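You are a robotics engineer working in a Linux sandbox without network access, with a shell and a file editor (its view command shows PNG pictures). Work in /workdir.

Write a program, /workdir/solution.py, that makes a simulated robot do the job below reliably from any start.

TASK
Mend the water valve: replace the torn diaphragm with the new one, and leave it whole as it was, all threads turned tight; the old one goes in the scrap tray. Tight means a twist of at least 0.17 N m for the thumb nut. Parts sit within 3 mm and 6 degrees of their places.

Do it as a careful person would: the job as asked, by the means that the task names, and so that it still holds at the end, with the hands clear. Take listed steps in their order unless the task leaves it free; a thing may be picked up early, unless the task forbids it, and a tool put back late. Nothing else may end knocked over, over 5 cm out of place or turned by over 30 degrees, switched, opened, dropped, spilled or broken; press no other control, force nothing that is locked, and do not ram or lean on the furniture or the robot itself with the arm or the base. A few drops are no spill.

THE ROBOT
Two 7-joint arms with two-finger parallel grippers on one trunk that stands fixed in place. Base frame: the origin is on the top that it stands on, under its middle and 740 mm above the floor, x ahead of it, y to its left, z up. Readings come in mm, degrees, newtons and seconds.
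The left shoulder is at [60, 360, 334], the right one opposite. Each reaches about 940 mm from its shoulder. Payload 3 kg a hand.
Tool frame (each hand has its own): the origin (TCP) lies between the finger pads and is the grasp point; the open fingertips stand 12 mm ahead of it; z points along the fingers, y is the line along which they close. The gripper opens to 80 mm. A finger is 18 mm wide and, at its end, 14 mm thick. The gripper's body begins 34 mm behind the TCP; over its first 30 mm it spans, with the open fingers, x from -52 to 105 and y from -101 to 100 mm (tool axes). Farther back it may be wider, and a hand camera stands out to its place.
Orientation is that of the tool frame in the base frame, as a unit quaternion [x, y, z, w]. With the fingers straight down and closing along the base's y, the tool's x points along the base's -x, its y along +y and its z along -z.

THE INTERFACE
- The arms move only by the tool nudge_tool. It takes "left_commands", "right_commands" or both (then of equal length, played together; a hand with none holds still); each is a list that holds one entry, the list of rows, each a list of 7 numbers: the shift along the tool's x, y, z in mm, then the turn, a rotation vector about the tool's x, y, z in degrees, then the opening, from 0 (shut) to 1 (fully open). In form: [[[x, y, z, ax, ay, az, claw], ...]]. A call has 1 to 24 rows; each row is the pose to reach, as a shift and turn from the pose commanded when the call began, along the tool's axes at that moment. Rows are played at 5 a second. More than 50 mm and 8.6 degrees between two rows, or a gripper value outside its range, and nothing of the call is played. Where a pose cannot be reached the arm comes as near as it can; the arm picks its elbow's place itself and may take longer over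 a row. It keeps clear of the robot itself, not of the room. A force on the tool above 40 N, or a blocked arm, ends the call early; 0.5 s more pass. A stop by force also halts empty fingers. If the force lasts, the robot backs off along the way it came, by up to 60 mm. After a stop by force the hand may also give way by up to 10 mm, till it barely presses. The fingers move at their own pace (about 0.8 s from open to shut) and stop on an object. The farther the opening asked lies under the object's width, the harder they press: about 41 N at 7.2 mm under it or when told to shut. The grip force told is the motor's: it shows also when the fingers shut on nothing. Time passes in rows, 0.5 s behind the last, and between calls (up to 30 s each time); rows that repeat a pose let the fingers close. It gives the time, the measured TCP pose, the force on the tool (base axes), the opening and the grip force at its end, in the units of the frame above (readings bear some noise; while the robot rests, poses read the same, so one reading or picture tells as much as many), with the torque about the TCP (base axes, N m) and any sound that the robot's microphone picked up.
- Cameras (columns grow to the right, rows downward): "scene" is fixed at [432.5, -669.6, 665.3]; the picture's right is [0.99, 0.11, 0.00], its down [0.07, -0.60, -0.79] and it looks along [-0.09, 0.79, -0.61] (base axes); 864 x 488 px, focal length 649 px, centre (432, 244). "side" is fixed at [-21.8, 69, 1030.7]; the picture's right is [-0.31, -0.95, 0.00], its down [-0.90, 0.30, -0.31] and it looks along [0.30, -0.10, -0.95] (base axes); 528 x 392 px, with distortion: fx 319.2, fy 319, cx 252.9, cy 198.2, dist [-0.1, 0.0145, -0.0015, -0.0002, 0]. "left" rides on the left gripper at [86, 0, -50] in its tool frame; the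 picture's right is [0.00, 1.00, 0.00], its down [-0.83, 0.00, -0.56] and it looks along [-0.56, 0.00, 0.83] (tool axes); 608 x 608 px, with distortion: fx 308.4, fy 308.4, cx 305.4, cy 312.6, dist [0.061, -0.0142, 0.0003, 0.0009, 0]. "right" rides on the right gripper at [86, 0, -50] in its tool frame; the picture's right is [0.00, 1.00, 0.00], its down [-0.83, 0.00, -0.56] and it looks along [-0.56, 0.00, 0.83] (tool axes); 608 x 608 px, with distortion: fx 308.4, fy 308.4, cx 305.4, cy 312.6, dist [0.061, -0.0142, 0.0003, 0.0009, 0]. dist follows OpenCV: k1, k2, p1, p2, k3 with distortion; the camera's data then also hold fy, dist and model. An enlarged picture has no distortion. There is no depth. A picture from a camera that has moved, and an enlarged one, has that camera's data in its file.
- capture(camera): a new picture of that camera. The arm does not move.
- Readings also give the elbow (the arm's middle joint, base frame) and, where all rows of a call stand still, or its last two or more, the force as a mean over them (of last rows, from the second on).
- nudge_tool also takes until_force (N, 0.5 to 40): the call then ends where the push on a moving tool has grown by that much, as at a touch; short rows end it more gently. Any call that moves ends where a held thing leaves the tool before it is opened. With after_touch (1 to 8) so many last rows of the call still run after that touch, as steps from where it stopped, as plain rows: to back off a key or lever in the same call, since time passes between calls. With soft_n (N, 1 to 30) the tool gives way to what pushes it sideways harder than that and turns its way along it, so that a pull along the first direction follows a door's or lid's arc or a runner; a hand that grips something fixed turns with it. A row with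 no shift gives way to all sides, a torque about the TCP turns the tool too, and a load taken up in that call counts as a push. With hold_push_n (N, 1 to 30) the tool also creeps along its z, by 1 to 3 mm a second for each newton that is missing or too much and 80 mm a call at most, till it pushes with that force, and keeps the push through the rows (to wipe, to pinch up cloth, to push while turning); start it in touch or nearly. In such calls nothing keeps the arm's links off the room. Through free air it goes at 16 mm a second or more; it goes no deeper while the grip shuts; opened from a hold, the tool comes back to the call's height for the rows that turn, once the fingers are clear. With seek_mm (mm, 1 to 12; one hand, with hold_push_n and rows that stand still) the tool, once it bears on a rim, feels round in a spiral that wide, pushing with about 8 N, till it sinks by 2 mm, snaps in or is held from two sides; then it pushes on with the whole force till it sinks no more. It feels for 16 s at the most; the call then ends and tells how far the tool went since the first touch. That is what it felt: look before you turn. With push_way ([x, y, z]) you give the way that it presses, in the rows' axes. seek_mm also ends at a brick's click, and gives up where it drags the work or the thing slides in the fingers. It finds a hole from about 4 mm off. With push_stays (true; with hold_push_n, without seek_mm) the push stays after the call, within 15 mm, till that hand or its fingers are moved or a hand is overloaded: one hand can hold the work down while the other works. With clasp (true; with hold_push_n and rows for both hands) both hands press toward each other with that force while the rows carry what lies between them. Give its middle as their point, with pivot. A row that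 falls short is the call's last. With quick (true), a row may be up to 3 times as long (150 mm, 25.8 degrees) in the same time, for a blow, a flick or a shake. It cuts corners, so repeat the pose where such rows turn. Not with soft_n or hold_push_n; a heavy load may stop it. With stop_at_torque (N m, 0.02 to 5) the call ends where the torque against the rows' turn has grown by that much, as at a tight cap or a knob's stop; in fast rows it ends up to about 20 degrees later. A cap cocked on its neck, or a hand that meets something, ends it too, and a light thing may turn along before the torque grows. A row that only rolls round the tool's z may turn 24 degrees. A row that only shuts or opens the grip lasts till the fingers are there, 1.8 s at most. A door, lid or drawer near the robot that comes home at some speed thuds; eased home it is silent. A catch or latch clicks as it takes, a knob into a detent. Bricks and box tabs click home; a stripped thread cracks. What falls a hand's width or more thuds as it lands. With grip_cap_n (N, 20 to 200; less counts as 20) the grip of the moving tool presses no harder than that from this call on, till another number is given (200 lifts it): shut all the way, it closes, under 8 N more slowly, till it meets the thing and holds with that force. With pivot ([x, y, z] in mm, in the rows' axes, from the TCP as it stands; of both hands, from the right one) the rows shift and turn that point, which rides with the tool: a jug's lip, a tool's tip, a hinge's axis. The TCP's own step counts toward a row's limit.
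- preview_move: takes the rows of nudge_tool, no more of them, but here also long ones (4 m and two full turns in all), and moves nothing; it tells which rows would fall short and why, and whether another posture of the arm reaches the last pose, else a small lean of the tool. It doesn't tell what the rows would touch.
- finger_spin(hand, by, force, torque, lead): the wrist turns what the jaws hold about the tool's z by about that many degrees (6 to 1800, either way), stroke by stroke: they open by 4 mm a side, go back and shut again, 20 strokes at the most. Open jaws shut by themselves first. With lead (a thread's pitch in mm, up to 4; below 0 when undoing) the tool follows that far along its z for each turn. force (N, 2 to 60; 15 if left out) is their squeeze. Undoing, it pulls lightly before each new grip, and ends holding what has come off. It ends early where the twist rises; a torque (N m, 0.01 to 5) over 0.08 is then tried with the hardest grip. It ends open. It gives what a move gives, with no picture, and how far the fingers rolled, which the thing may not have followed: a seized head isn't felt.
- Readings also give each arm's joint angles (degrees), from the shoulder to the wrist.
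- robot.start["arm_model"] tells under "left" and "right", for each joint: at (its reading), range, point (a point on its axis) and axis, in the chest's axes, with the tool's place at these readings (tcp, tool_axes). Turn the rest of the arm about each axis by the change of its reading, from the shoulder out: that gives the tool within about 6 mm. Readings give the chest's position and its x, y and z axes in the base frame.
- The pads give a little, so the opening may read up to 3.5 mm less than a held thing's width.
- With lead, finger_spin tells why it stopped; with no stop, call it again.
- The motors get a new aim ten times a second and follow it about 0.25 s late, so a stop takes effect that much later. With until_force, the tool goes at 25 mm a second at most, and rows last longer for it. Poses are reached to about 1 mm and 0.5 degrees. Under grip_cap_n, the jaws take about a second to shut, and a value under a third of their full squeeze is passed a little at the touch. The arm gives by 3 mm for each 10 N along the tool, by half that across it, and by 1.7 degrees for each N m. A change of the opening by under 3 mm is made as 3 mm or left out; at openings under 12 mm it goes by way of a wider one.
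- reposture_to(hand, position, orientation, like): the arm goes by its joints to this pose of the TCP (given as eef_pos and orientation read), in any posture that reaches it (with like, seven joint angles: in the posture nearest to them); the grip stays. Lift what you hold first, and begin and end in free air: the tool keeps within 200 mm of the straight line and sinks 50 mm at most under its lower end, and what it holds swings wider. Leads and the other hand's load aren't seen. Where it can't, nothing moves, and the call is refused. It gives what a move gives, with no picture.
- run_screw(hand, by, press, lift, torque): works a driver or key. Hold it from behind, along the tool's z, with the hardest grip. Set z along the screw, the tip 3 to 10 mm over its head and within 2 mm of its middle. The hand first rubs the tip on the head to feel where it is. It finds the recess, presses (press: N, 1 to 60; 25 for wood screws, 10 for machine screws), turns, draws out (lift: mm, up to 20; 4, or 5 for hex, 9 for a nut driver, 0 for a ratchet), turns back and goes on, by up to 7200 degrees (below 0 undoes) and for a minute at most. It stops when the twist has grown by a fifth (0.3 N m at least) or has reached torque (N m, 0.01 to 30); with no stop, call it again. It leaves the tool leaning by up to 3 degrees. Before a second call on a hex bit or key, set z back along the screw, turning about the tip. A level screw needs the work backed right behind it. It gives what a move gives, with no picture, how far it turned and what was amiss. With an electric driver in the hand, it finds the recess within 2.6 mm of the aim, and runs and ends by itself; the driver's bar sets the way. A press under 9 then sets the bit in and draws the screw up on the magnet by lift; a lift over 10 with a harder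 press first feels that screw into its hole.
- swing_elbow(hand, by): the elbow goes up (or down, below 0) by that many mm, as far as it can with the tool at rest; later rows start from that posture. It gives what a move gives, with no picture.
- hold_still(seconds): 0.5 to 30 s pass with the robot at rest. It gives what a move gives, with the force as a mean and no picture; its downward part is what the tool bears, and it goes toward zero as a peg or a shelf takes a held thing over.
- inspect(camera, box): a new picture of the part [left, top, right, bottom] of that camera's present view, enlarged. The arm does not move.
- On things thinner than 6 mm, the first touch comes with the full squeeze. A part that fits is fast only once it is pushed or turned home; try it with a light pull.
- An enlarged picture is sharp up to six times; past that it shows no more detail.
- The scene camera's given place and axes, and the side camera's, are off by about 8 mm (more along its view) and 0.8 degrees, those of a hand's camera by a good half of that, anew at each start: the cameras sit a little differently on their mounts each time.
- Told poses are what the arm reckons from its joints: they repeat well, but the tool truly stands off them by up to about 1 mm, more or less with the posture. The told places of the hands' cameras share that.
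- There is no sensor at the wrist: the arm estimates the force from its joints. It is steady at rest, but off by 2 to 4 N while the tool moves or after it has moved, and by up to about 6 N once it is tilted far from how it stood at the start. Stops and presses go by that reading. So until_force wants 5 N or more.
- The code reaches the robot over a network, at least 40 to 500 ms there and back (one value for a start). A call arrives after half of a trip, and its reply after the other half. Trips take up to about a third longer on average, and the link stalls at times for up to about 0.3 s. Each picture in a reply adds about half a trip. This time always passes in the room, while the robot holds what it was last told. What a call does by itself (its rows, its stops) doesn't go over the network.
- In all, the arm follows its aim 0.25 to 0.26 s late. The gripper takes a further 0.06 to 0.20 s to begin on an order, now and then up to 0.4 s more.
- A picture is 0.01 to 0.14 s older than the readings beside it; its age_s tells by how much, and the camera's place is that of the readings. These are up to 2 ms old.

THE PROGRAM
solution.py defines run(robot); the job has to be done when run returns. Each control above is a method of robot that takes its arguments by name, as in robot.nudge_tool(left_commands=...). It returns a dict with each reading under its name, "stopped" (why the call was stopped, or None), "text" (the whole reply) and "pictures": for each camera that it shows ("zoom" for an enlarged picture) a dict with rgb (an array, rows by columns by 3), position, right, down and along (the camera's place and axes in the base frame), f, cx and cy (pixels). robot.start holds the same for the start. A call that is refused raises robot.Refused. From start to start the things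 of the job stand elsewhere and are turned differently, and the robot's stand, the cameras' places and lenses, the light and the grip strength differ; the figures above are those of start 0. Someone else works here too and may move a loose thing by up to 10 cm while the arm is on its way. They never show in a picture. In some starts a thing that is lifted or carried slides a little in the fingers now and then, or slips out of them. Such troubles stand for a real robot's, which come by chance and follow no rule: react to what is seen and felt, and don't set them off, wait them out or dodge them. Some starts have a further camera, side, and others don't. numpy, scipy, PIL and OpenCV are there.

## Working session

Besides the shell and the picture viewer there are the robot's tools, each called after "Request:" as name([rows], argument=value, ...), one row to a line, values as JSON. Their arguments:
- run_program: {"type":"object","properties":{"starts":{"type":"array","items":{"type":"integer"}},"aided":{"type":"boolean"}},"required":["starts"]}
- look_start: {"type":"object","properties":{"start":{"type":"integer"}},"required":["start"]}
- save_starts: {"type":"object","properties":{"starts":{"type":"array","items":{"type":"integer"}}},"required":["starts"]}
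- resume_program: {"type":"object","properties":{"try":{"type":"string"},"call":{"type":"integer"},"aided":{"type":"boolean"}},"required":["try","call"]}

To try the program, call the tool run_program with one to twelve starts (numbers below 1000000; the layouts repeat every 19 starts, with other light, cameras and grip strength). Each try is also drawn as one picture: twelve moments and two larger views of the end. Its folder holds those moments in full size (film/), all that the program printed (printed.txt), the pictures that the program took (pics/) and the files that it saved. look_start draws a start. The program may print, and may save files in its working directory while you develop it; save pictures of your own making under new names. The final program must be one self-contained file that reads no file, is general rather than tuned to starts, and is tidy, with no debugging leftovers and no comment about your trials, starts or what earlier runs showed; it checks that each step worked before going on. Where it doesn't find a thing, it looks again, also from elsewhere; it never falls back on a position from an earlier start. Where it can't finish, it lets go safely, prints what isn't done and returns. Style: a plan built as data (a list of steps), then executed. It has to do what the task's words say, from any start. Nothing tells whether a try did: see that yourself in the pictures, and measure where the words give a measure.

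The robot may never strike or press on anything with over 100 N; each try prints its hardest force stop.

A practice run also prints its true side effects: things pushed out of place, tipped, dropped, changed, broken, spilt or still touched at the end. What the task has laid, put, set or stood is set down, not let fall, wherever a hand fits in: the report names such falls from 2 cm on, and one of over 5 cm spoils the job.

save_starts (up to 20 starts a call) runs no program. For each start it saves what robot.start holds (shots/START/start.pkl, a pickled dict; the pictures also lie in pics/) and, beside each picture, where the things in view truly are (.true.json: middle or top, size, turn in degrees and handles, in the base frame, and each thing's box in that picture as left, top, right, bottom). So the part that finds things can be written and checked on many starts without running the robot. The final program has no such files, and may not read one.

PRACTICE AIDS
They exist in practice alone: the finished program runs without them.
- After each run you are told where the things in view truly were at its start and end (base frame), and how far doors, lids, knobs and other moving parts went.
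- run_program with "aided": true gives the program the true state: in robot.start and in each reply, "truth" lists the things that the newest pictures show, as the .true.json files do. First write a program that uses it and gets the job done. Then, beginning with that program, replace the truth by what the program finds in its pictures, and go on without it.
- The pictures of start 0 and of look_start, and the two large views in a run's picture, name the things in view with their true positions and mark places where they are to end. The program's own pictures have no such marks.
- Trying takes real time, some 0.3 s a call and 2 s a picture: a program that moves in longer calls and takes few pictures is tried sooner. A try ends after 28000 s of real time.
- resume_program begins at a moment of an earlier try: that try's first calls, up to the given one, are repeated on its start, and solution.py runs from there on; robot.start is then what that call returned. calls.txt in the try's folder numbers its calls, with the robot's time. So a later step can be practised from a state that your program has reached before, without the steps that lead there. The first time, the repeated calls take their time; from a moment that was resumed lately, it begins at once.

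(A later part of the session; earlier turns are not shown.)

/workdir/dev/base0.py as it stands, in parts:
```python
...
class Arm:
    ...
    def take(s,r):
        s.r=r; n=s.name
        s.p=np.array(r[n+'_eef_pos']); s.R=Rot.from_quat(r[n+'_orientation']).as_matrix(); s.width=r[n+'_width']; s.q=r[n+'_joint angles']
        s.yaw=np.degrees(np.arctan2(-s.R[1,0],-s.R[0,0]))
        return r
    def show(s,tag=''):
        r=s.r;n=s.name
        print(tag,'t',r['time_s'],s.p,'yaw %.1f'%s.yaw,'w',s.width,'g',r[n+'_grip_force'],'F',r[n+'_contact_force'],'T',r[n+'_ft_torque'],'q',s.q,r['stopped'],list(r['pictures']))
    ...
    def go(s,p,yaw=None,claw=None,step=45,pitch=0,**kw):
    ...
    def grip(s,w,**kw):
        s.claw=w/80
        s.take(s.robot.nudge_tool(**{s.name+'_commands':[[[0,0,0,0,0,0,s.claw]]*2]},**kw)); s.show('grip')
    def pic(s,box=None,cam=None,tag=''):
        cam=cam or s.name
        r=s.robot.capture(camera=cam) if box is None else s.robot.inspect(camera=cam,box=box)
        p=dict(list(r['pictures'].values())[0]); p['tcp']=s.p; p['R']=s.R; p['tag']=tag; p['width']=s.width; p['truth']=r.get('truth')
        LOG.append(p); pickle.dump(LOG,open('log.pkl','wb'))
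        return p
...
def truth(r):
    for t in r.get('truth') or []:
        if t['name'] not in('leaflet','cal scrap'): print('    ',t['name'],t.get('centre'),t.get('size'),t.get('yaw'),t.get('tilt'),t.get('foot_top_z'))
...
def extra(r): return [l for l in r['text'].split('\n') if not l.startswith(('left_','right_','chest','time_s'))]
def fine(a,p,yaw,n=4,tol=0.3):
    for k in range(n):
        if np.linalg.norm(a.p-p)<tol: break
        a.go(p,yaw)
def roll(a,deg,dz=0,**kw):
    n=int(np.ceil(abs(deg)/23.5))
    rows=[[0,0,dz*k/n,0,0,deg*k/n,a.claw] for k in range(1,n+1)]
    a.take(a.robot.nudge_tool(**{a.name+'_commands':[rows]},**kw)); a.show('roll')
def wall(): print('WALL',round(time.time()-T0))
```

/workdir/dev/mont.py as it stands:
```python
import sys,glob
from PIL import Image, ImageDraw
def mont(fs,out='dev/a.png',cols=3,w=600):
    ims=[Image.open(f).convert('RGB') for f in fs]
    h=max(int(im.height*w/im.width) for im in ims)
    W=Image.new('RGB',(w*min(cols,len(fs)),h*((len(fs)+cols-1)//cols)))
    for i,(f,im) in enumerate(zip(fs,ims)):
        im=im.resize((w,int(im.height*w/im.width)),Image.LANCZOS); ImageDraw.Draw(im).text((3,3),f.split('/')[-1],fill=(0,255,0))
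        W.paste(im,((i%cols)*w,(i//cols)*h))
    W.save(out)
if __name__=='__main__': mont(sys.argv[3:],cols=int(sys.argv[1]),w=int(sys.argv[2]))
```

```bash
cd /workdir; grep -v '^     [nspvw]' runs/005_start2/printed.txt | cut -c1-250 | sed 's/ None \[\]//; s/, / /g' | head -75
```

```text
go t 0.8 [568.3 -97.3 349.7] yaw -0.2 w 79.9 g 0.2 F [-1.3 -1.0 0.3] T [0.1 0.0 -0.02] q [22.5 3.4 5.0 111.7 -0.3 64.8 27.8]
go t 3.2 [279.9  50.3 350.7] yaw 0.1 w 36.3 g 0.0 F [-0.4 -1.2 0.8] T [0.19 -0.04 0.1] q [36.7 -16.2 23.5 132.0 7.2 63.3 56.0]
go t 5.0 [280.3  -2.3 125.5] yaw -0.0 w 36.3 g 0.0 F [-0.1 -1.1 -0.7] T [0.22 0.07 0.12] q [33.1 2.7 24.7 152.8 -2.6 24.8 60.2]
go t 5.9 [280.4  -3.5 124.7] yaw 0.1 w 36.3 g 0.0 F [-0.2 -0.5 -0.8] T [0.11 0.1 0.1] q [33.1 2.7 24.7 152.9 -2.7 24.7 60.1]
go t 6.7 [279.7  -3.1 124.9] yaw 0.1 w 36.3 g 0.1 F [0.1 -0.9 -0.1] T [0.12 0.1 0.11] q [33.2 2.7 24.7 152.9 -2.7 24.7 60.3]
go t 7.6 [279.9  -3.2 124.9] yaw -0.5 w 36.3 g 0.0 F [0.0 -0.5 0.2] T [0.05 0.09 0.1] q [33.2 2.7 24.7 152.9 -2.7 24.7 60.7]
go t 8.8 [280.1  -2.6  81.2] yaw 0.1 w 36.3 g 0.0 F [-0.4 -1.3 0.1] T [0.22 -0.01 0.07] q [34.9 11.3 20.9 151.9 -13.1 17.9 67.7]
go t 9.6 [279.9  -2.7  81.1] yaw 0.1 w 36.3 g 0.1 F [-0.3 -1.3 0.1] T [0.21 0.0 0.07] q [34.9 11.3 20.9 152.0 -13.1 17.9 67.7]
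go t 10.5 [280.2  -3.1  80.6] yaw 0.1 w 36.3 g 0.0 F [0.0 -1.7 1.6] T [0.26 0.06 0.04] q [34.9 11.3 20.8 152.0 -13.2 17.8 67.7]
go t 11.3 [280.3  -3.1  80.7] yaw 0.1 w 36.3 g 0.1 F [-0.1 -1.7 1.4] T [0.26 0.04 0.04] q [34.9 11.3 20.8 152.0 -13.2 17.8 67.7]
go t 12.2 [280.1  -3.1  81.8] yaw -0.5 w 36.3 g 0.0 F [-0.1 -1.8 1.5] T [0.3 0.05 0.03] q [34.9 11.1 20.9 152.0 -12.9 18.0 68.0]
WALL 10
grip t 13.6 [280.1  -3.2  81.8] yaw -0.5 w 23.1 g 40.8 F [-0.1 -2.3 1.8] T [0.24 0.06 0.08] q [34.9 11.1 20.8 152.0 -12.9 18.0 68.0]
roll t 16.2 [278.9  -3.3  83.3] yaw -135.0 w 23.0 g 40.9 F [-1.4 -3.4 3.1] T [0.24 0.08 0.04] q [-8.4 22.5 58.2 149.3 -47.3 25.9 -133.0]
grip t 17.9 [279.   -3.3  83.2] yaw -134.8 w 34.0 g 0.1 F [-0.6 -1.6 -0.5] T [0.17 0.02 0.04] q [-8.4 22.5 58.2 149.3 -47.3 25.9 -133.2]
roll t 20.5 [280.   -3.3  82. ] yaw -0.7 w 34.0 g 0.1 F [0.1 -2.4 0.0] T [0.42 0.01 0.0] q [36.8 10.9 19.1 152.4 -11.7 17.4 67.4]
     thumb nut [280.0 101.0 67.0] [24.0 24.0 28.0] -90.0 1 [53.0 82.0]
     thumb nut [280.0 -3.0 66.0] [24.0 24.0 28.0] 135.0 1 [52.0 80.0]
grip t 22.2 [279.9  -3.4  82. ] yaw -0.3 w 22.5 g 40.9 F [-0.2 -3.1 0.0] T [0.37 -0.03 -0.03] q [36.7 10.9 19.2 152.3 -11.8 17.5 67.1]
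roll t 24.8 [279.1  -3.2  83.1] yaw -135.1 w 22.5 g 41.7 F [-2.3 -0.9 1.8] T [0.42 0.03 0.07] q [-7.8 22.1 57.6 149.5 -47.5 25.2 -132.7]
grip t 26.1 [279.1  -3.1  83. ] yaw -135.3 w 33.6 g 0.0 F [-1.1 -2.1 -0.2] T [0.27 -0.06 0.07] q [-7.8 22.3 57.9 149.1 -46.7 26.2 -133.1]
roll t 28.7 [279.8  -3.5  82.6] yaw -0.6 w 33.6 g 0.0 F [-0.5 0.3 -0.3] T [-0.07 0.0 0.08] q [36.4 10.8 19.6 152.4 -11.3 17.5 66.9]
grip t 30.1 [279.9  -3.7  82.6] yaw -0.3 w 23.1 g 40.8 F [-0.6 -0.7 -0.2] T [-0.05 0.0 0.06] q [36.3 10.7 19.6 152.3 -11.3 17.6 66.8]
roll t 32.8 [278.7  -3.3  83.8] yaw -134.9 w 23.1 g 41.1 F [-4.9 -2.9 2.6] T [0.48 0.12 0.11] q [-8.0 22.0 58.0 149.4 -46.6 25.7 -133.6]
grip t 34.4 [278.8  -3.4  83.7] yaw -134.7 w 34.2 g 0.1 F [0.2 -2.1 -0.5] T [0.32 0.04 0.11] q [-8.0 22.0 58.0 149.4 -46.6 25.6 -133.8]
roll t 37.1 [279.5  -3.2  83.2] yaw -0.6 w 34.2 g 0.1 F [-0.7 -0.5 -0.6] T [0.12 -0.04 0.04] q [36.5 10.7 19.5 152.3 -11.1 17.7 66.9]
grip t 38.4 [279.5  -3.3  83.1] yaw -0.5 w 22.5 g 41.2 F [-0.4 -1.0 -0.8] T [0.09 -0.01 0.0] q [36.5 10.7 19.5 152.3 -11.1 17.8 66.8]
roll t 41.0 [278.9  -2.6  83.8] yaw -134.8 w 22.5 g 41.1 F [-1.0 2.6 -0.4] T [0.1 -0.02 0.05] q [-7.7 21.8 57.7 149.4 -46.7 25.3 -133.4]
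grip t 42.3 [279.9  -3.6  83.5] yaw -135.2 w 33.6 g 0.0 F [-0.5 -0.9 -0.7] T [0.05 0.01 0.05] q [-7.5 21.8 57.5 149.3 -46.6 25.6 -133.2]
roll t 45.0 [279.8  -2.6  83.9] yaw -0.5 w 33.6 g 0.1 F [0.0 -1.3 -0.7] T [0.17 0.04 -0.03] q [36.1 10.6 20.0 152.3 -11.1 17.8 66.7]
     thumb nut [280.0 101.0 67.0] [24.0 24.0 28.0] -90.0 0 [53.0 81.0]
     thumb nut [280.0 -3.0 69.0] [24.0 24.0 28.0] 91.0 0 [55.0 83.0]
grip t 46.4 [279.9  -2.8  83.8] yaw -0.1 w 23.1 g 41.1 F [0.4 -1.3 -0.3] T [0.11 0.04 -0.03] q [35.9 10.6 20.0 152.3 -11.1 17.8 66.4]
roll t 49.1 [278.9  -2.8  84.5] yaw -134.8 w 23.1 g 40.7 F [-4.2 1.1 -0.4] T [0.15 -0.01 0.13] q [-7.0 21.2 57.3 149.5 -44.6 25.3 -135.0]
grip t 50.4 [279.8  -2.5  84.4] yaw -135.3 w 34.2 g 0.1 F [-0.3 -0.4 -0.8] T [0.18 0.02 0.09] q [-6.9 21.2 57.1 149.4 -44.5 25.2 -134.7]
roll t 53.0 [279.8  -2.8  84.7] yaw -0.6 w 34.2 g 0.3 F [-0.8 -1.4 0.7] T [0.21 -0.15 0.07] q [37.2 10.4 19.0 152.2 -10.7 18.1 66.7]
grip t 54.2 [279.9  -3.   84.7] yaw -0.3 w 22.5 g 40.8 F [-1.4 -1.2 0.8] T [0.17 -0.2 0.01] q [37.1 10.3 19.0 152.3 -10.7 18.1 66.4]
roll t 56.9 [278.8  -3.1  85.9] yaw -135.1 w 22.5 g 40.8 F [-5.6 -3.1 2.5] T [0.07 0.02 0.07] q [-7.5 20.9 57.8 149.7 -45.1 25.2 -134.2]
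grip t 58.5 [278.9  -3.   85.9] yaw -135.0 w 33.6 g 0.1 F [-1.8 -0.3 -1.3] T [0.08 -0.04 0.04] q [-7.4 20.8 57.8 149.7 -45.1 25.2 -134.4]
roll t 61.1 [279.7  -3.2  85. ] yaw -0.5 w 33.6 g 0.0 F [-1.1 -0.5 -0.3] T [0.18 -0.09 0.03] q [36.2 10.3 19.9 152.4 -10.7 18.0 66.5]
grip t 62.6 [279.8  -3.3  84.9] yaw -0.3 w 23.1 g 40.5 F [-1.2 -1.2 0.0] T [0.23 -0.12 0.03] q [36.1 10.3 20.0 152.4 -10.8 18.1 66.3]
roll t 65.2 [279.1  -2.7  85.8] yaw -135.0 w 23.1 g 41.2 F [-1.1 0.8 -0.4] T [0.31 0.1 0.06] q [-7.1 20.7 57.5 149.7 -44.4 25.2 -134.9]
grip t 66.4 [280.   -2.7  85.6] yaw -135.2 w 34.2 g 0.0 F [0.0 -0.4 1.0] T [0.19 0.02 0.07] q [-6.8 20.7 57.2 149.5 -44.5 25.3 -134.6]
roll t 69.1 [279.6  -2.8  85.3] yaw -0.5 w 34.2 g 0.1 F [-0.3 -2.4 0.1] T [0.28 0.05 0.06] q [36.6 10.3 19.6 152.2 -10.6 18.3 66.5]
     thumb nut [280.0 100.0 67.0] [24.0 24.0 28.0] -90.0 1 [53.0 82.0]
     thumb nut [280.0 -4.0 70.0] [24.0 24.0 28.0] 47.0 1 [56.0 84.0]
grip t 71.0 [279.5  -2.8  85.8] yaw -0.1 w 22.5 g 41.5 F [-0.6 -2.7 0.2] T [0.26 0.02 0.04] q [36.5 10.2 19.7 152.2 -10.6 18.5 66.2]
roll t 73.6 [279.1  -3.1  86.5] yaw -135.0 w 22.5 g 41.4 F [-1.6 2.2 -1.0] T [0.14 0.06 0.0] q [-7.4 20.6 57.7 149.9 -44.2 24.8 -135.3]
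grip t 74.9 [280.2  -2.7  86.6] yaw -135.2 w 33.6 g 0.0 F [0.2 -1.2 -0.9] T [0.17 0.08 0.01] q [-7.2 20.5 57.6 149.6 -44.0 25.2 -135.0]
roll t 77.5 [279.3  -2.9  86. ] yaw -0.9 w 33.6 g 0.1 F [0.8 -0.4 -0.9] T [0.04 0.2 0.01] q [36.4 10.1 19.8 152.4 -10.7 18.2 67.0]
WALL 174
go t 78.5 [279.8  -2.9  82.1] yaw 0.6 w 33.6 g 0.0 F [-0.2 0.4 0.1] T [0.1 0.16 0.09] q [36.9 10.9 19.2 152.0 -12.5 18.2 67.0]
spin t 102.3 [279.1  -3.   88.8] yaw -69.2 w 23.4 g 26.1 F [0.6 -1.4 -0.8] T [0.23 0.12 0.05] q [-18.4 29.9 67.6 148.0 -57.6 33.3 -192.0] it has come off its thread and is still held []
['fingers rolled: -470.0' 'strokes: 3' 'stopped: it has come off its thread and is still held']
WALL 237
     thumb nut [280.0 102.0 66.0] [24.0 24.0 28.0] -90.0 0 [52.0 80.0]
     thumb nut [280.0 -3.0 78.0] [24.0 24.0 28.0] 22.0 0 [63.0 92.0]
go t 104.4 [278.9  -3.4 138.8] yaw -69.2 w 23.2 g 40.9 F [0.1 -1.1 -0.4] T [0.18 -0.03 -0.06] q [-34.0 29.4 85.9 149.3 -49.6 40.0 -197.5]
     thumb nut [280.0 102.0 66.0] [24.0 24.0 28.0] -90.0 0 [52.0 80.0]
     thumb nut [279.0 -3.0 127.0] [24.0 24.0 28.0] 22.0 0 [113.0 142.0]
swing t 105.8 [279.2  -3.5 138.7] yaw -69.2 w 23.2 g 40.0 F [0.0 -0.5 -0.5] T [0.1 -0.04 -0.05] q [-33.1 17.3 86.3 151.2 -33.7 32.3 -208.3]
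['right hand out of reach approached as far as the arm can: row 1']
roll t 108.1 [279.3  -3.  139.2] yaw 128.0 w 22.8 g 38.7 F [0.6 -2.4 -1.6] T [0.38 0.17 -0.01] q [-30.0 -17.8 93.7 151.0 34.9 32.9 -94.6]
go t 109.7 [400.1 -61.9 130. ] yaw 89.7 w 22.8 g 39.1 F [-0.6 -1.8 -0.6] T [0.18 -0.02 0.03] q [-60.0 -26.0 106.2 143.9 44.6 36.8 -79.9]
go t 110.7 [399.3 -59.9  44.8] yaw 89.7 w 22.8 g 39.2 F [0.2 -0.7 0.8] T [0.15 0.09 0.08] q [-78.1 -36.0 128.6 139.6 61.8 31.3 -91.1]
go t 113.0 [400.  -60.2  26. ] yaw 89.8 w 22.8 g 38.9 F [0.6 -1.8 -0.3] T [0.14 0.14 -0.02] q [-80.9 -38.7 132.1 138.1 65.5 30.5 -93.7] stopped in row 8 (right hand): the force on the tool changed by as much as was asked; the commanded pose
["right joints allow a turn about the tool's z of: [210.0 -140.0]" "stopped in row 8 (right hand): the force on the tool changed by as much as was asked; the commanded pose now lies on the row's line as far along as the tool got"]
grip t 114.3 [400.  -60.2  25.9] yaw 89.8 w 35.8 g 0.1 F [0.9 -1.5 -1.0] T [0.15 0.14 -0.03] q [-80.9 -38.7 132.1 138.1 65.5 30.5 -93.7]
go t 115.5 [400.1 -59.8  69.6] yaw 90.3 w 35.8 g 0.0 F [0.2 -1.7 -1.0] T [0.22 0.21 0.14] q [-73.7 -33.0 123.1 141.1 57.0 32.9 -88.5]
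     thumb nut [280.0 102.0 66.0] [24.0 24.0 28.0] -90.0 0 [52.0 80.0]
     thumb nut [399.0 -59.0 14.0] [24.0 24.0 28.0] -169.0 0 [0.0 28.0]
go t 116.8 [400.2 -60.4 130.1] yaw 89.8 w 35.8 g 0.1 F [1.2 -1.3 -1.1] T [0.2 0.14 -0.03] q [-60.2 -26.1 106.4 143.6 44.6 37.4 -80.1]
go t 119.8 [278.8 101.8 124.6] yaw 0.0 w 35.8 g 0.0 F [-0.5 -2.5 -0.8] T [0.37 -0.05 0.01] q [-42.5 -45.1 108.0 130.5 59.0 51.3 25.8]
go t 120.7 [280.7 100.5 125.4] yaw 0.2 w 35.8 g 0.0 F [-1.3 -1.9 -1.1] T [0.28 -0.09 -0.02] q [-42.7 -44.7 107.9 130.8 59.4 51.0 24.9]
go t 121.5 [280.2 101.1 124.5] yaw -0.3 w 35.8 g 0.1 F [-0.5 -1.5 -0.7] T [0.19 -0.01 -0.01] q [-42.7 -44.8 108.0 130.7 59.6 51.0 25.5]
```

```bash
cd /workdir; grep -v '^     [nstw]' runs/005_start2/printed.txt | cut -c1-220 | sed 's/ None \[\]//; s/, / /g; s/ T \[[^]]*\]//' | awk '/^spin/{n++} n>=2' | grep -v '^\.\.\.' | grep -v 'joints allow' | head -70; ls runs/005_start2/pics/*.png | tail -10; python3 dev/mont.py 4 450 $(ls runs/005_start2/pics/*.png | tail -9) runs/005_start2/film/11* runs/005_start2/film/10* runs/005_start2/film/05*
```

```text
spin t 237.4 [280.1 102.5  88.5] yaw -119.7 w 23.4 g 26.5 F [0.7 -0.9 -3.8] q [-80.3 -23.4 147.5 133.7 26.1 28.7 -194.2] it has come off its thread and is still held []
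['fingers rolled: -601.0' 'strokes: 4' 'stopped: it has come off its thread and is still held']
WALL 540
     push plate [280.0 51.0 70.0] [48.0 48.0 47.0] -90.0 1 [46.0 93.0]
     valve cover [280.0 51.0 65.0] [128.0 76.0 37.0] -90.0 1 [45.0 85.0]
go t 239.5 [280.2 102.3 138.5] yaw -119.7 w 23.2 g 39.9 F [0.9 -0.6 -0.5] q [-75.1 -16.1 141.0 134.7 18.1 34.0 -188.5]
     push plate [280.0 51.0 70.0] [48.0 48.0 47.0] -90.0 1 [46.0 93.0]
     valve cover [280.0 51.0 65.0] [128.0 76.0 37.0] -90.0 1 [45.0 85.0]
swing t 240.7 [280.3 102.3 138.3] yaw -119.7 w 23.2 g 40.2 F [0.7 -0.7 -0.5] q [-75.2 -16.1 141.0 134.7 18.1 34.0 -188.6]
['right hand out of reach approached as far as the arm can: row 1']
roll t 242.7 [280.3 102.6 138.4] yaw 97.5 w 23.2 g 40.0 F [0.3 -0.5 -1.8] q [-51.5 -27.8 117.7 132.7 39.4 40.7 -60.3]
go t 244.1 [398.7  -2.2 130.6] yaw 89.2 w 23.0 g 39.4 F [-0.2 -0.4 -0.6] q [-65.8 -27.5 115.3 136.5 42.0 38.6 -71.9]
go t 245.1 [399.7   0.5  44.4] yaw 90.1 w 23.0 g 39.7 F [0.9 -0.9 -0.5] q [-79.6 -38.1 132.5 132.3 56.1 33.0 -81.8]
go t 247.5 [400.1  -0.   25.8] yaw 90.2 w 23.0 g 38.9 F [-0.5 -0.7 -0.8] q [-82.2 -40.3 135.5 131.2 59.5 31.9 -84.4] stopped in row 8 (right hand): the force on the tool changed by as much a
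grip t 248.7 [400.1  -0.   25.8] yaw 90.2 w 35.8 g 0.2 F [-0.5 -0.2 -1.3] q [-82.2 -40.3 135.5 131.2 59.5 31.9 -84.4]
go t 249.9 [3.995e+02 2.000e-01 7.000e+01] yaw 89.8 w 35.8 g 0.0 F [-0.6 -0.4 -0.8] q [-75.8 -35.2 127.8 133.8 52.3 34.8 -79.0]
     valve cover [280.0 51.0 65.0] [128.0 76.0 37.0] -90.0 1 [45.0 85.0]
go t 251.2 [399.8   0.  129.8] yaw 89.8 w 35.8 g 0.0 F [-0.3 -1.4 -1.5] q [-66.1 -28.3 115.5 135.8 42.2 39.2 -72.5]
WALL 562
go t 254.2 [280.6  48.4 130.8] yaw -0.2 w 35.8 g 0.0 F [0.9 -1.3 0.3] q [-36.4 -40.6 102.1 139.9 59.2 47.7 21.5]
go t 256.1 [279.8  48.9  80.8] yaw 0.5 w 35.8 g 0.1 F [-0.9 -1.2 0.5] q [-44.7 -43.3 113.0 138.2 66.0 44.2 16.9]
grip t 257.5 [279.7  48.8  80.4] yaw 0.5 w 21.6 g 41.7 F [-1.2 -1.2 0.0] q [-44.7 -43.5 113.0 138.1 65.7 44.4 17.3]
     push plate [280.0 50.0 70.0] [48.0 48.0 47.0] -90.0 1 [46.0 93.0]
     valve cover [280.0 50.0 65.0] [128.0 76.0 37.0] -90.0 1 [46.0 84.0]
go t 260.2 [278.9  48.6 145.5] yaw 0.5 w 21.6 g 40.7 F [-1.1 -1.2 -2.2] q [-33.8 -39.6 98.9 140.1 56.3 49.0 22.7]
     push plate [280.0 51.0 70.0] [48.0 48.0 47.0] -90.0 1 [46.0 93.0]
     valve cover [280.0 49.0 130.0] [128.0 76.0 37.0] -90.0 1 [111.0 150.0]
go t 261.8 [400.9 130.2 146. ] yaw -0.1 w 21.4 g 40.8 F [-1.5 -2.7 -2.3] q [-64.8 -48.8 113.4 113.1 54.7 57.9 21.6]
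go t 263.2 [400.  129.8  50.7] yaw -0.1 w 21.4 g 41.0 F [-0.2 -1.8 0.3] q [-71.1 -56.6 123.5 111.1 63.5 51.1 17.7]
go t 265.6 [400.5 131.   34.7] yaw -0.1 w 21.4 g 40.8 F [0.6 -2.2 -1.5] q [-73.0 -57.3 126.0 110.2 63.8 49.4 17.6] stopped in row 9 (right hand): the force on the tool changed by as much as w
grip t 266.8 [399.6 130.7  34.6] yaw -0.1 w 40.5 g 0.1 F [0.8 -1.7 -1.8] q [-72.8 -57.2 126.0 110.4 63.8 49.4 17.6]
go t 268.3 [400.2 129.4 100.1] yaw 0.3 w 40.5 g 0.1 F [0.8 -1.7 -0.2] q [-68.2 -51.4 119.0 113.0 58.3 53.5 19.3]
     push plate [280.0 51.0 70.0] [48.0 48.0 47.0] -90.0 1 [46.0 93.0]
     valve cover [400.0 131.0 19.0] [128.0 76.0 37.0] -94.0 0 [0.0 37.0]
go t 269.3 [400.  129.3 129.8] yaw -0.1 w 40.5 g 0.1 F [-1.2 -1.4 -0.7] q [-66.0 -49.2 115.7 113.5 55.6 55.8 21.1]
go t 270.8 [280.1  49.1 130.4] yaw -0.2 w 24.4 g 0.1 F [0.7 -1.2 -0.7] q [-37.3 -38.1 103.3 140.0 56.2 45.8 23.4]
     push plate [280.0 51.0 70.0] [48.0 48.0 47.0] -90.0 1 [46.0 93.0]
     valve cover [400.0 131.0 19.0] [128.0 76.0 37.0] -94.0 0 [0.0 37.0]
go t 274.0 [280.   49.6 129.7] yaw 90.6 w 24.4 g 0.1 F [-0.1 -1.7 -0.7] q [-47.7 -21.4 113.4 142.3 36.4 34.4 -54.7]
go t 275.7 [280.2  49.3  84.1] yaw 89.8 w 24.4 g 0.1 F [-1.0 -0.9 0.6] q [-57.9 -27.7 125.8 140.6 46.8 31.2 -61.1]
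go t 276.7 [280.1  49.2  84.1] yaw 89.8 w 24.4 g 0.1 F [-1.0 -0.6 0.7] q [-57.9 -27.6 125.8 140.7 46.8 31.1 -61.1]
grip t 278.1 [280.   49.2  84.1] yaw 89.8 w 7.1 g 40.7 F [-1.2 -0.6 0.9] q [-57.9 -27.6 125.8 140.7 46.8 31.1 -61.1]
go t 280.0 [279.   48.1 128.6] yaw 89.8 w 8.0 g 41.7 F [-0.5 -1.7 -2.8] q [-47.3 -21.5 113.2 142.6 36.8 34.4 -54.2]
     push plate [279.0 50.0 114.0] [48.0 48.0 47.0] -90.0 1 [90.0 138.0]
     valve cover [400.0 131.0 19.0] [128.0 76.0 37.0] -94.0 0 [0.0 37.0]
go t 281.5 [340.1 170.7 130.1] yaw 89.8 w 0.0 g 28.2 F [-0.1 -0.9 -0.6] q [-68.1 -39.6 127.1 113.7 42.4 48.7 -54.7] stopped in row 4 (right hand): the held thing left the tool; the commanded 
go t 282.7 [380.6 249.3  54.4] yaw 89.8 w 0.0 g 28.2 F [0.9 -1.8 -1.3] q [-82.4 -58.2 136.1 89.2 47.3 53.0 -52.5]
go t 285.8 [379.7 250.6  20.2] yaw 89.8 w 0.0 g 28.8 F [-0.9 -1.5 -0.3] q [-83.7 -61.4 138.3 88.0 49.8 50.3 -53.6]
grip t 287.0 [379.4 251.5  20.4] yaw 90.4 w 30.0 g 0.0 F [-1.3 -2.1 0.0] q [-83.8 -61.5 138.3 87.8 49.7 50.3 -54.0]
go t 288.4 [379.7 248.8 100.1] yaw 89.8 w 30.0 g 0.0 F [-1.4 -1.7 -2.5] q [-79.7 -53.9 132.7 91.4 45.9 55.7 -52.2]
     push plate [307.0 98.0 19.0] [48.0 48.0 47.0] 51.0 113 [-17.0 56.0]
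     valve cover [400.0 131.0 19.0] [128.0 76.0 37.0] -94.0 0 [0.0 37.0]
go t 289.5 [380.  250.6 130. ] yaw 89.8 w 30.0 g 0.1 F [0.1 -0.9 -2.6] q [-79.4 -50.9 131.9 91.4 43.0 57.6 -50.8]
go t 291.5 [280.5  48.7 109.7] yaw 90.4 w 26.0 g 0.1 F [0.1 -1.7 -1.4] q [-52.2 -24.4 118.9 141.7 41.7 33.0 -58.1]
     push plate [307.0 98.0 19.0] [48.0 48.0 47.0] 51.0 113 [-17.0 56.0]
     valve cover [400.0 131.0 19.0] [128.0 76.0 37.0] -94.0 0 [0.0 37.0]
go t 294.8 [279.9  48.9 110.4] yaw -0.2 w 26.0 g 0.0 F [1.0 -1.8 -1.6] q [-41.2 -38.5 108.2 139.7 59.1 43.8 21.6]
     push plate [307.0 98.0 19.0] [48.0 48.0 47.0] 51.0 113 [-17.0 56.0]
     valve cover [400.0 131.0 19.0] [128.0 76.0 37.0] -94.0 0 [0.0 37.0]
WALL 619
runs/005_start2/pics/149_zoom.png
runs/005_start2/pics/152_right.png
runs/005_start2/pics/154_right.png
runs/005_start2/pics/161_right.png
runs/005_start2/pics/164_zoom.png
runs/005_start2/pics/166_zoom.png
runs/005_start2/pics/172_zoom.png
runs/005_start2/pics/178_zoom.png
runs/005_start2/pics/181_zoom.png
runs/005_start2/pics/184_zoom.png
```

View /workdir/dev/a.png

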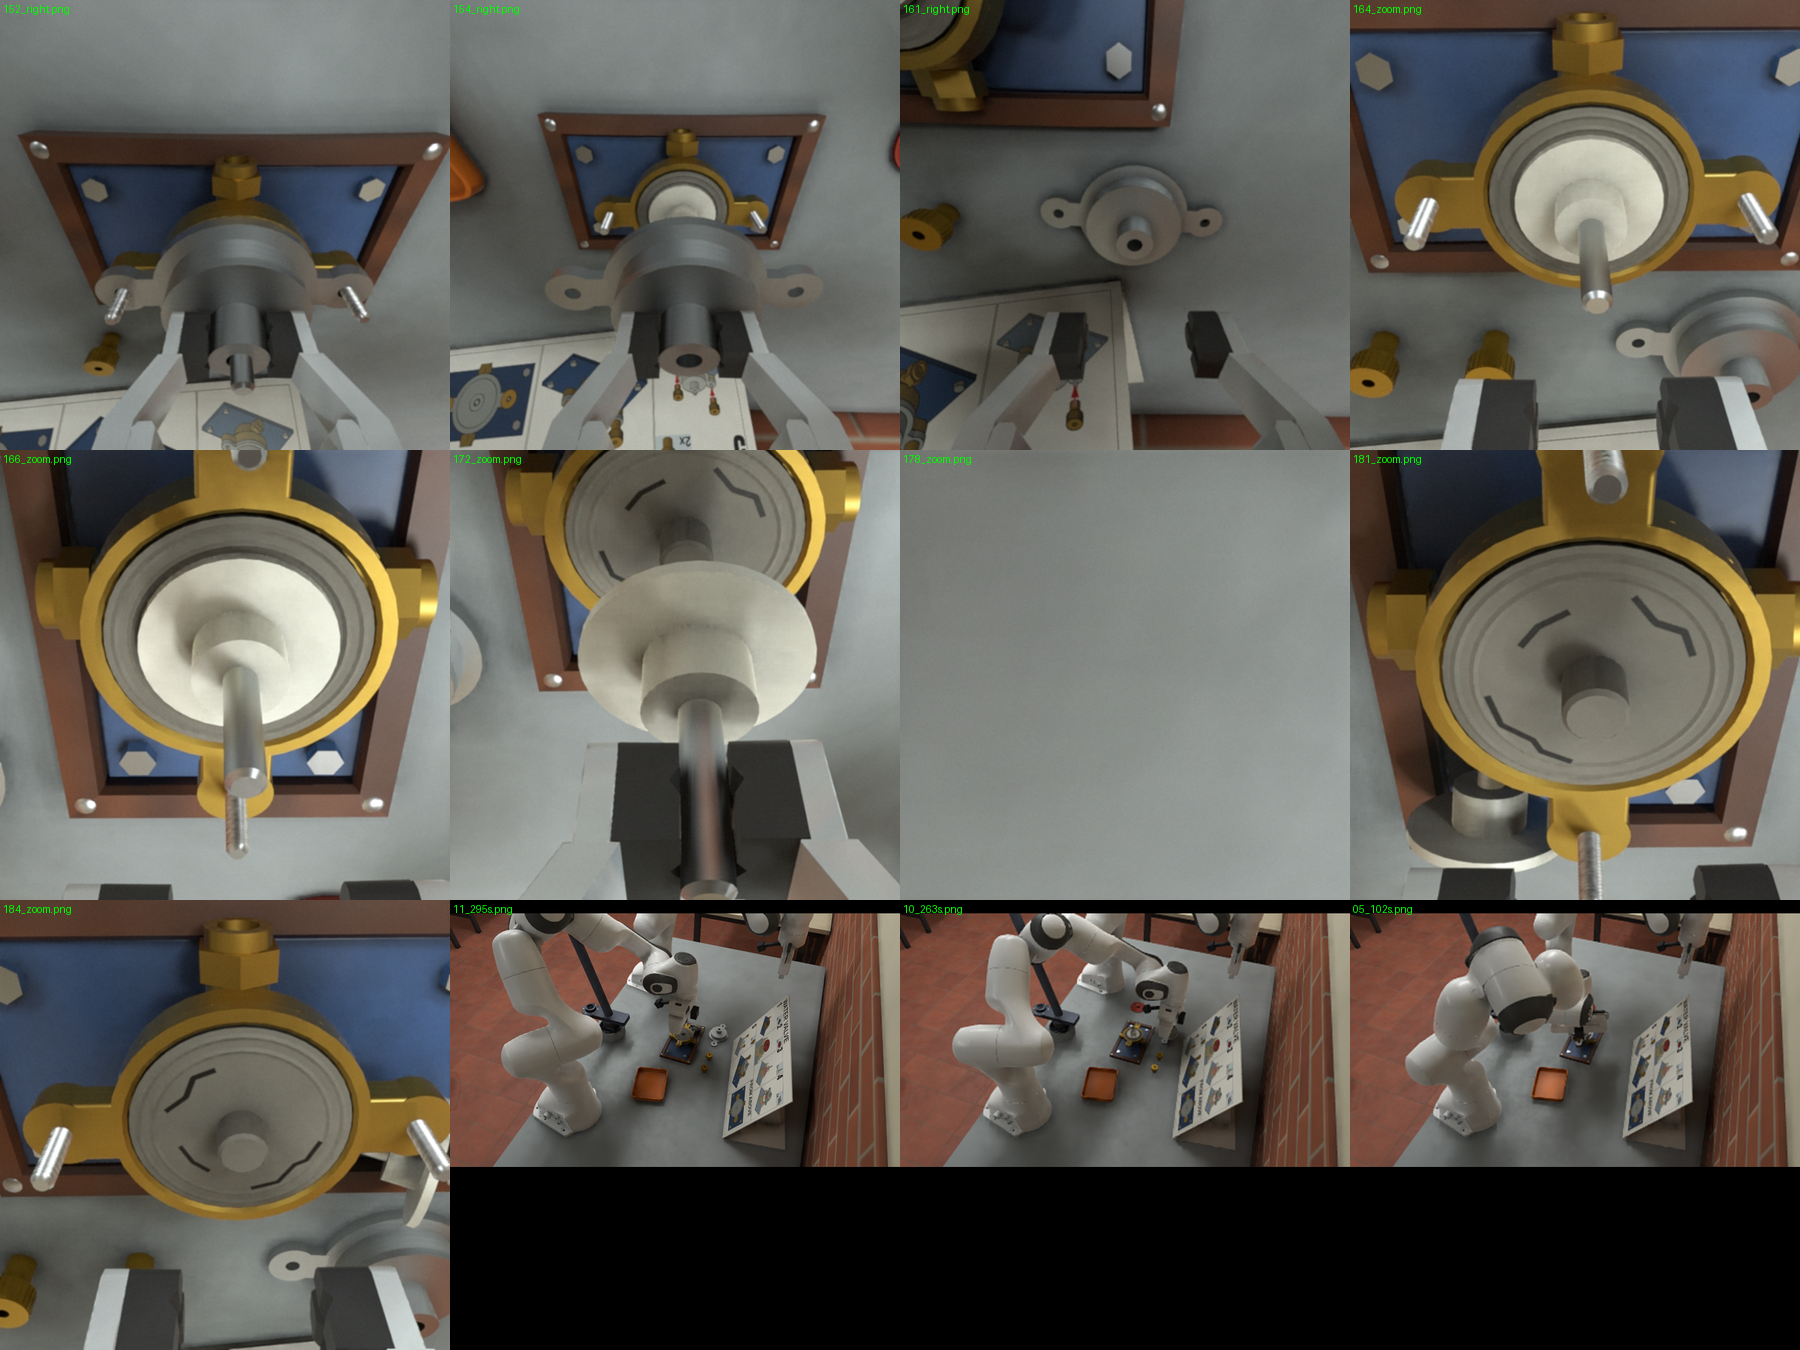

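```bash
cd /workdir; grep -n -A2 finger_spin runs/005_start2/calls.txt; tail -32 runs/005_start2/calls.txt | tr '\n' ';'; cat dev/base0.py > solution.py; cat >> solution.py <<'E'
def run(robot):
    a=Arm(robot,'right'); a.claw=0
    p=a.p.copy()
    a.go(p+[0,0,15],step=5)
    roll(a,100)
    fine(a,[p[0]+.6,p[1],p[2]+10],a.yaw)
    a.go([a.p[0],a.p[1],70],step=2,until_force=5); print(extra(a.r))
    truth(a.pic([205,330,405,530],tag='nut'))
    a.take(robot.finger_spin(hand='right',by=500,force=20,lead=1.0)); a.show('spin'); print(extra(a.r))
    a.claw=a.width/80
    truth(a.pic([205,330,405,530],tag='nut'))
    for k in range(3):
        a.take(robot.finger_spin(hand='right',by=1800,force=20,lead=1.0,torque=0.3)); a.show('spin'); print(extra(a.r))
        truth(a.pic([205,330,405,530],tag='nut'))
        wall()
        if a.r['stopped']: break
    a.claw=a.width/80
    roll(a,-(a.q[6]+100))
    a.grip(0)
    for k in range(14):
        roll(a,3); print(extra(a.r)[1:])
    truth(a.pic([205,330,405,530],tag='nut'))
    a.grip(34)
    for t in (0.3,0.5,0.8,1.5):
        a.take(robot.finger_spin(hand='right',by=90,force=40,lead=1.0,torque=t)); a.show('spin'); print(extra(a.r))
        truth(a.pic([205,330,405,530],tag='nut'))
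    print(' '*1600)
E
```

```text
48:48 102.3 s finger_spin
49-49 102.5 s inspect
50-50 104.4 s nudge_tool
--
107:107 237.4 s finger_spin
108-108 237.6 s inspect
109-109 239.5 s nudge_tool
123 256.1 s nudge_tool;124 257.5 s nudge_tool;125 257.7 s capture;126 260.2 s nudge_tool;127 260.3 s capture;128 261.8 s nudge_tool;129 263.2 s nudge_tool;130 265.6 s nudge_tool;131 266.8 s nudge_tool;132 268.3 s nudge_tool;133 268.4 s capture;134 269.3 s nudge_tool;135 270.8 s nudge_tool;136 270.9 s inspect;137 274.0 s nudge_tool;138 274.2 s inspect;139 275.7 s nudge_tool;140 276.7 s nudge_tool;141 278.1 s nudge_tool;142 280.0 s nudge_tool;143 280.1 s inspect;144 281.5 s nudge_tool;145 282.7 s nudge_tool;146 285.8 s nudge_tool;147 287.0 s nudge_tool;148 288.4 s nudge_tool;149 288.6 s inspect;150 289.5 s nudge_tool;151 291.5 s nudge_tool;152 291.6 s inspect;153 294.8 s nudge_tool;154 294.9 s inspect;
```

Request:
resume_program(try="005_start2", call=48, aided=true)

```text
start 2: the program ran to its end; ended at 396 s after 42 calls; force stops 0; side effects: none; picture: runs/006_start2/film.png
truly, at the start (base frame, mm): new diaphragm middle [233.0, 245.0, 8.0], turned -116.0 degrees; valve cover middle [280.0, 49.0, 65.0], turned -90.0 degrees; thumb nut middle [280.0, 101.0, 67.0], turned -90.0 degrees; thumb nut middle [280.0, -3.0, 66.0], turned -90.0 degrees; cal scrap top [239.0, -185.0, 4.0], turned -77.0 degrees; leaflet middle [592.0, -71.0, 133.0], turned -81.0 degrees; water valve body middle [280.0, 50.0, 35.0], turned -90.0 degrees
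truly, at the end (base frame, mm): new diaphragm middle [233.0, 245.0, 8.0], turned -116.0 degrees; push plate middle [280.0, 49.0, 70.0], turned -90.0 degrees; valve cover middle [280.0, 49.0, 65.0], turned -90.0 degrees; thumb nut middle [280.0, 100.0, 67.0], turned -90.0 degrees; thumb nut middle [280.0, -3.0, 66.0], turned 37.0 degrees; cal scrap top [239.0, -185.0, 4.0], turned -77.0 degrees; water valve body middle [280.0, 49.0, 35.0], turned -90.0 degrees; scrap tray middle [239.0, -185.0, 11.0], turned -77.0 degrees; leaflet middle [592.0, -71.0, 133.0], turned -81.0 degrees

     thumb nut [280.0, -4.0, 66.0] [24.0, 24.0, 28.0] 37.0 1 [51.0, 80.0]
     water valve body [280.0, 49.0, 35.0] [170.0, 104.0, 66.0] -90.0 1 [0.0, 69.0]
     scrap tray [239.0, -185.0, 11.0] [130.0, 110.0, 22.0] -77.0 0 [0.0, 22.0]
spin t 395.6 [279.6  -4.   79.8] yaw -38.2 w 35.6 g 0.1 F [-0.6, -0.6, -0.6] T [0.23, -0.06, -0.01] q [50.0, 10.6, 7.3, 152.9, -5.2, 15.8, 100.4] None []
['fingers rolled: 90.0', 'strokes: 2']
     new diaphragm [233.0, 245.0, 8.0] [65.0, 65.0, 16.0] -116.0 0 [0.0, 17.0]
     valve cover [280.0, 49.0, 65.0] [128.0, 76.0, 37.0] -90.0 1 [45.0, 85.0]
     thumb nut [280.0, 100.0, 67.0] [24.0, 24.0, 28.0] -90.0 1 [53.0, 82.0]
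     thumb nut [280.0, -3.0, 66.0] [24.0, 24.0, 28.0] 37.0 1 [51.0, 80.0]
     water valve body [280.0, 49.0, 35.0] [170.0, 104.0, 66.0] -90.0 1 [0.0, 69.0]
     scrap tray [239.0, -185.0, 11.0] [130.0, 110.0, 22.0] -77.0 0 [0.0, 22.0]
```

```bash
cd /workdir; grep -v '^     [nspvw]' runs/006*/printed.txt | grep -v 'nut \[2...., *[19][0-9]' | cut -c1-330 | sed 's/ None \[\]//; s/, / /g; s/ q \[.* \([-0-9.]*\)\]/ q7 \1/' | grep -v '^\[\]' | head -75
```

```text
go t 103.6 [278.7  -3.3 103.5] yaw -69.1 w 23.2 g 40.4 F [0.3 -1.9 -1.3] T [0.35 0.09 -0.1] q7 -194.7
roll t 105.3 [278.9  -3.2 104. ] yaw -168.6 w 23.2 g 40.2 F [-0.3 -1.0 -0.4] T [0.23 0.03 -0.01] q7 -110.8
go t 106.2 [279.   -3.4  98.9] yaw -169.2 w 23.2 g 40.2 F [-0.5 -0.3 -0.2] T [0.12 0.06 0.11] q7 -108.8
go t 107.0 [280.4  -3.2  98.5] yaw -168.7 w 23.2 g 40.2 F [-0.4 0.3 -0.6] T [0.02 0.02 0.05] q7 -109.2
go t 107.8 [279.1  -2.9  99.1] yaw -168.4 w 23.2 g 40.0 F [-0.1 -0.8 -0.7] T [0.21 0.12 0.09] q7 -109.1
go t 108.8 [279.1  -2.8  99.2] yaw -168.4 w 23.2 g 40.1 F [-0.1 -0.9 -0.8] T [0.21 0.12 0.09] q7 -109.1
go t 110.7 [279.2  -3.2  90.2] yaw -168.4 w 23.2 g 40.1 F [-0.9 -0.8 0.2] T [0.18 0.06 0.03] q7 -106.7 stopped in row 6 (right hand): the force on the tool changed by as much as was asked; the commanded pose now lies on the row's line as far along as the tool got []
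["right joints allow a turn about the tool's z of: [250.0 -120.0]" "stopped in row 6 (right hand): the force on the tool changed by as much as was asked; the commanded pose now lies on the row's line as far along as the tool got"]
     thumb nut [280.0 -3.0 79.0] [24.0 24.0 28.0] -77.0 1 [65.0 93.0]
spin t 140.8 [279.5  -3.5  90.3] yaw 50.8 w 36.8 g 0.0 F [1.7 -0.4 -1.0] T [0.1 0.08 0.03] q7 17.1
['fingers rolled: 500.0' 'strokes: 4']
     thumb nut [280.0 -4.0 71.0] [24.0 24.0 28.0] 155.0 1 [57.0 85.0]
spin t 203.2 [279.7  -3.8  87.1] yaw -39.4 w 35.8 g 0.1 F [-0.6 -1.6 -0.6] T [0.19 -0.01 0.06] q7 100.6
['fingers rolled: 990.0' 'strokes: 7']
     thumb nut [280.0 -4.0 68.0] [24.0 24.0 28.0] -114.0 1 [54.0 82.0]
WALL 484
spin t 262.6 [280.   -3.8  84.1] yaw -40.2 w 35.8 g 0.0 F [-0.3 -1.5 -0.7] T [0.19 -0.1 -0.01] q7 102.0
['fingers rolled: 900.0' 'strokes: 6']
     thumb nut [280.0 -4.0 66.0] [24.0 24.0 28.0] 65.0 1 [51.0 80.0]
WALL 627
spin t 328.7 [279.5  -4.1  80.6] yaw -39.4 w 36.4 g 0.1 F [-0.6 -1.3 -1.6] T [0.24 0.0 0.02] q7 102.7
['fingers rolled: 900.0' 'strokes: 6']
     thumb nut [280.0 -4.0 66.0] [24.0 24.0 28.0] 46.0 1 [51.0 80.0]
WALL 784
roll t 331.4 [279.4  -4.2  81. ] yaw 163.6 w 36.4 g 0.0 F [-0.7 -1.3 0.2] T [0.16 -0.18 0.07] q7 -83.1
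grip t 332.6 [279.6  -4.   81.1] yaw 163.3 w 23.0 g 40.6 F [-0.5 -0.3 0.6] T [0.16 -0.14 0.08] q7 -82.9
roll t 333.5 [280.   -4.2  81.1] yaw 160.7 w 23.0 g 41.2 F [-1.7 1.7 0.3] T [0.13 -0.1 0.19] q7 -80.6
roll t 334.3 [279.9  -4.3  81.1] yaw 157.2 w 22.7 g 41.0 F [-0.8 -2.1 0.8] T [0.25 -0.01 0.11] q7 -77.4
roll t 335.2 [280.   -4.3  81. ] yaw 154.3 w 22.5 g 41.6 F [-1.1 -1.9 -0.2] T [0.13 -0.1 0.09] q7 -74.8
roll t 336.0 [280.   -4.4  81. ] yaw 151.6 w 22.5 g 40.4 F [-0.5 -2.1 -0.7] T [0.18 -0.08 0.22] q7 -72.3
roll t 336.9 [279.8  -4.3  81. ] yaw 148.8 w 22.5 g 41.1 F [-0.3 -1.8 -1.5] T [0.15 0.05 0.25] q7 -69.7
roll t 337.7 [279.8  -4.4  81. ] yaw 145.6 w 22.5 g 41.1 F [0.3 -1.5 -1.9] T [0.21 -0.11 0.35] q7 -66.8
roll t 338.5 [279.7  -4.4  81. ] yaw 142.8 w 22.5 g 41.2 F [-1.0 -1.5 -2.1] T [0.25 -0.07 0.35] q7 -64.2
roll t 339.4 [279.6  -4.3  81. ] yaw 140.0 w 22.5 g 41.2 F [-0.9 -1.5 -1.0] T [0.2 -0.04 0.47] q7 -61.6
roll t 340.2 [279.6  -4.3  80.9] yaw 136.8 w 22.8 g 40.7 F [-0.1 -1.9 -2.1] T [0.24 -0.04 0.52] q7 -59.0
roll t 341.0 [279.4  -4.2  80.9] yaw 133.8 w 23.0 g 40.8 F [0.0 -0.2 -1.2] T [0.26 -0.18 0.42] q7 -56.4
roll t 341.9 [279.4  -4.2  80.9] yaw 130.5 w 23.1 g 41.3 F [0.6 -0.2 -1.7] T [0.21 -0.17 0.33] q7 -53.2
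roll t 342.7 [279.3  -4.2  80.9] yaw 127.4 w 23.1 g 41.5 F [-0.2 -0.5 -1.2] T [0.19 -0.13 0.3] q7 -51.0
roll t 343.5 [279.3  -4.2  80.9] yaw 124.5 w 23.0 g 40.7 F [0.6 -1.3 0.2] T [0.14 0.19 0.25] q7 -48.3
roll t 344.4 [279.5  -4.5  80.8] yaw 121.1 w 23.0 g 41.3 F [1.9 -0.8 -1.0] T [0.18 0.16 0.13] q7 -45.4
     thumb nut [280.0 -4.0 66.0] [24.0 24.0 28.0] 39.0 1 [51.0 80.0]
grip t 345.9 [279.5  -4.5  80.8] yaw 121.1 w 33.7 g 0.1 F [1.0 -0.7 -1.0] T [0.16 0.16 0.08] q7 -45.3
spin t 358.0 [279.2  -4.3  80.5] yaw 111.0 w 36.5 g 0.0 F [-0.7 -0.3 -2.8] T [0.23 -0.02 0.19] q7 -36.5 the twist at the wrist rose to the torque asked for []
['fingers rolled: 2.0' 'strokes: 2' 'stopped: the twist at the wrist rose to the torque asked for']
     thumb nut [279.0 -4.0 66.0] [24.0 24.0 28.0] 38.0 1 [51.0 80.0]
spin t 367.2 [278.7  -4.2  80.1] yaw 21.1 w 35.6 g 0.0 F [0.2 -0.6 0.6] T [0.13 0.03 -0.02] q7 45.3
['fingers rolled: 90.0' 'strokes: 2']
     thumb nut [279.0 -4.0 66.0] [24.0 24.0 28.0] 38.0 1 [51.0 80.0]
spin t 381.8 [279.4  -4.   79.8] yaw -8.5 w 35.6 g 0.1 F [0.2 -2.6 -1.7] T [0.37 0.09 0.02] q7 72.1
['fingers rolled: 90.0' 'strokes: 2']
     thumb nut [280.0 -4.0 66.0] [24.0 24.0 28.0] 37.0 1 [51.0 80.0]
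spin t 395.6 [279.6  -4.   79.8] yaw -38.2 w 35.6 g 0.1 F [-0.6 -0.6 -0.6] T [0.23 -0.06 -0.01] q7 100.4
['fingers rolled: 90.0' 'strokes: 2']
     thumb nut [280.0 -3.0 66.0] [24.0 24.0 28.0] 37.0 1 [51.0 80.0]
                                                                                                                                                                                                                                                                                                                                          
```

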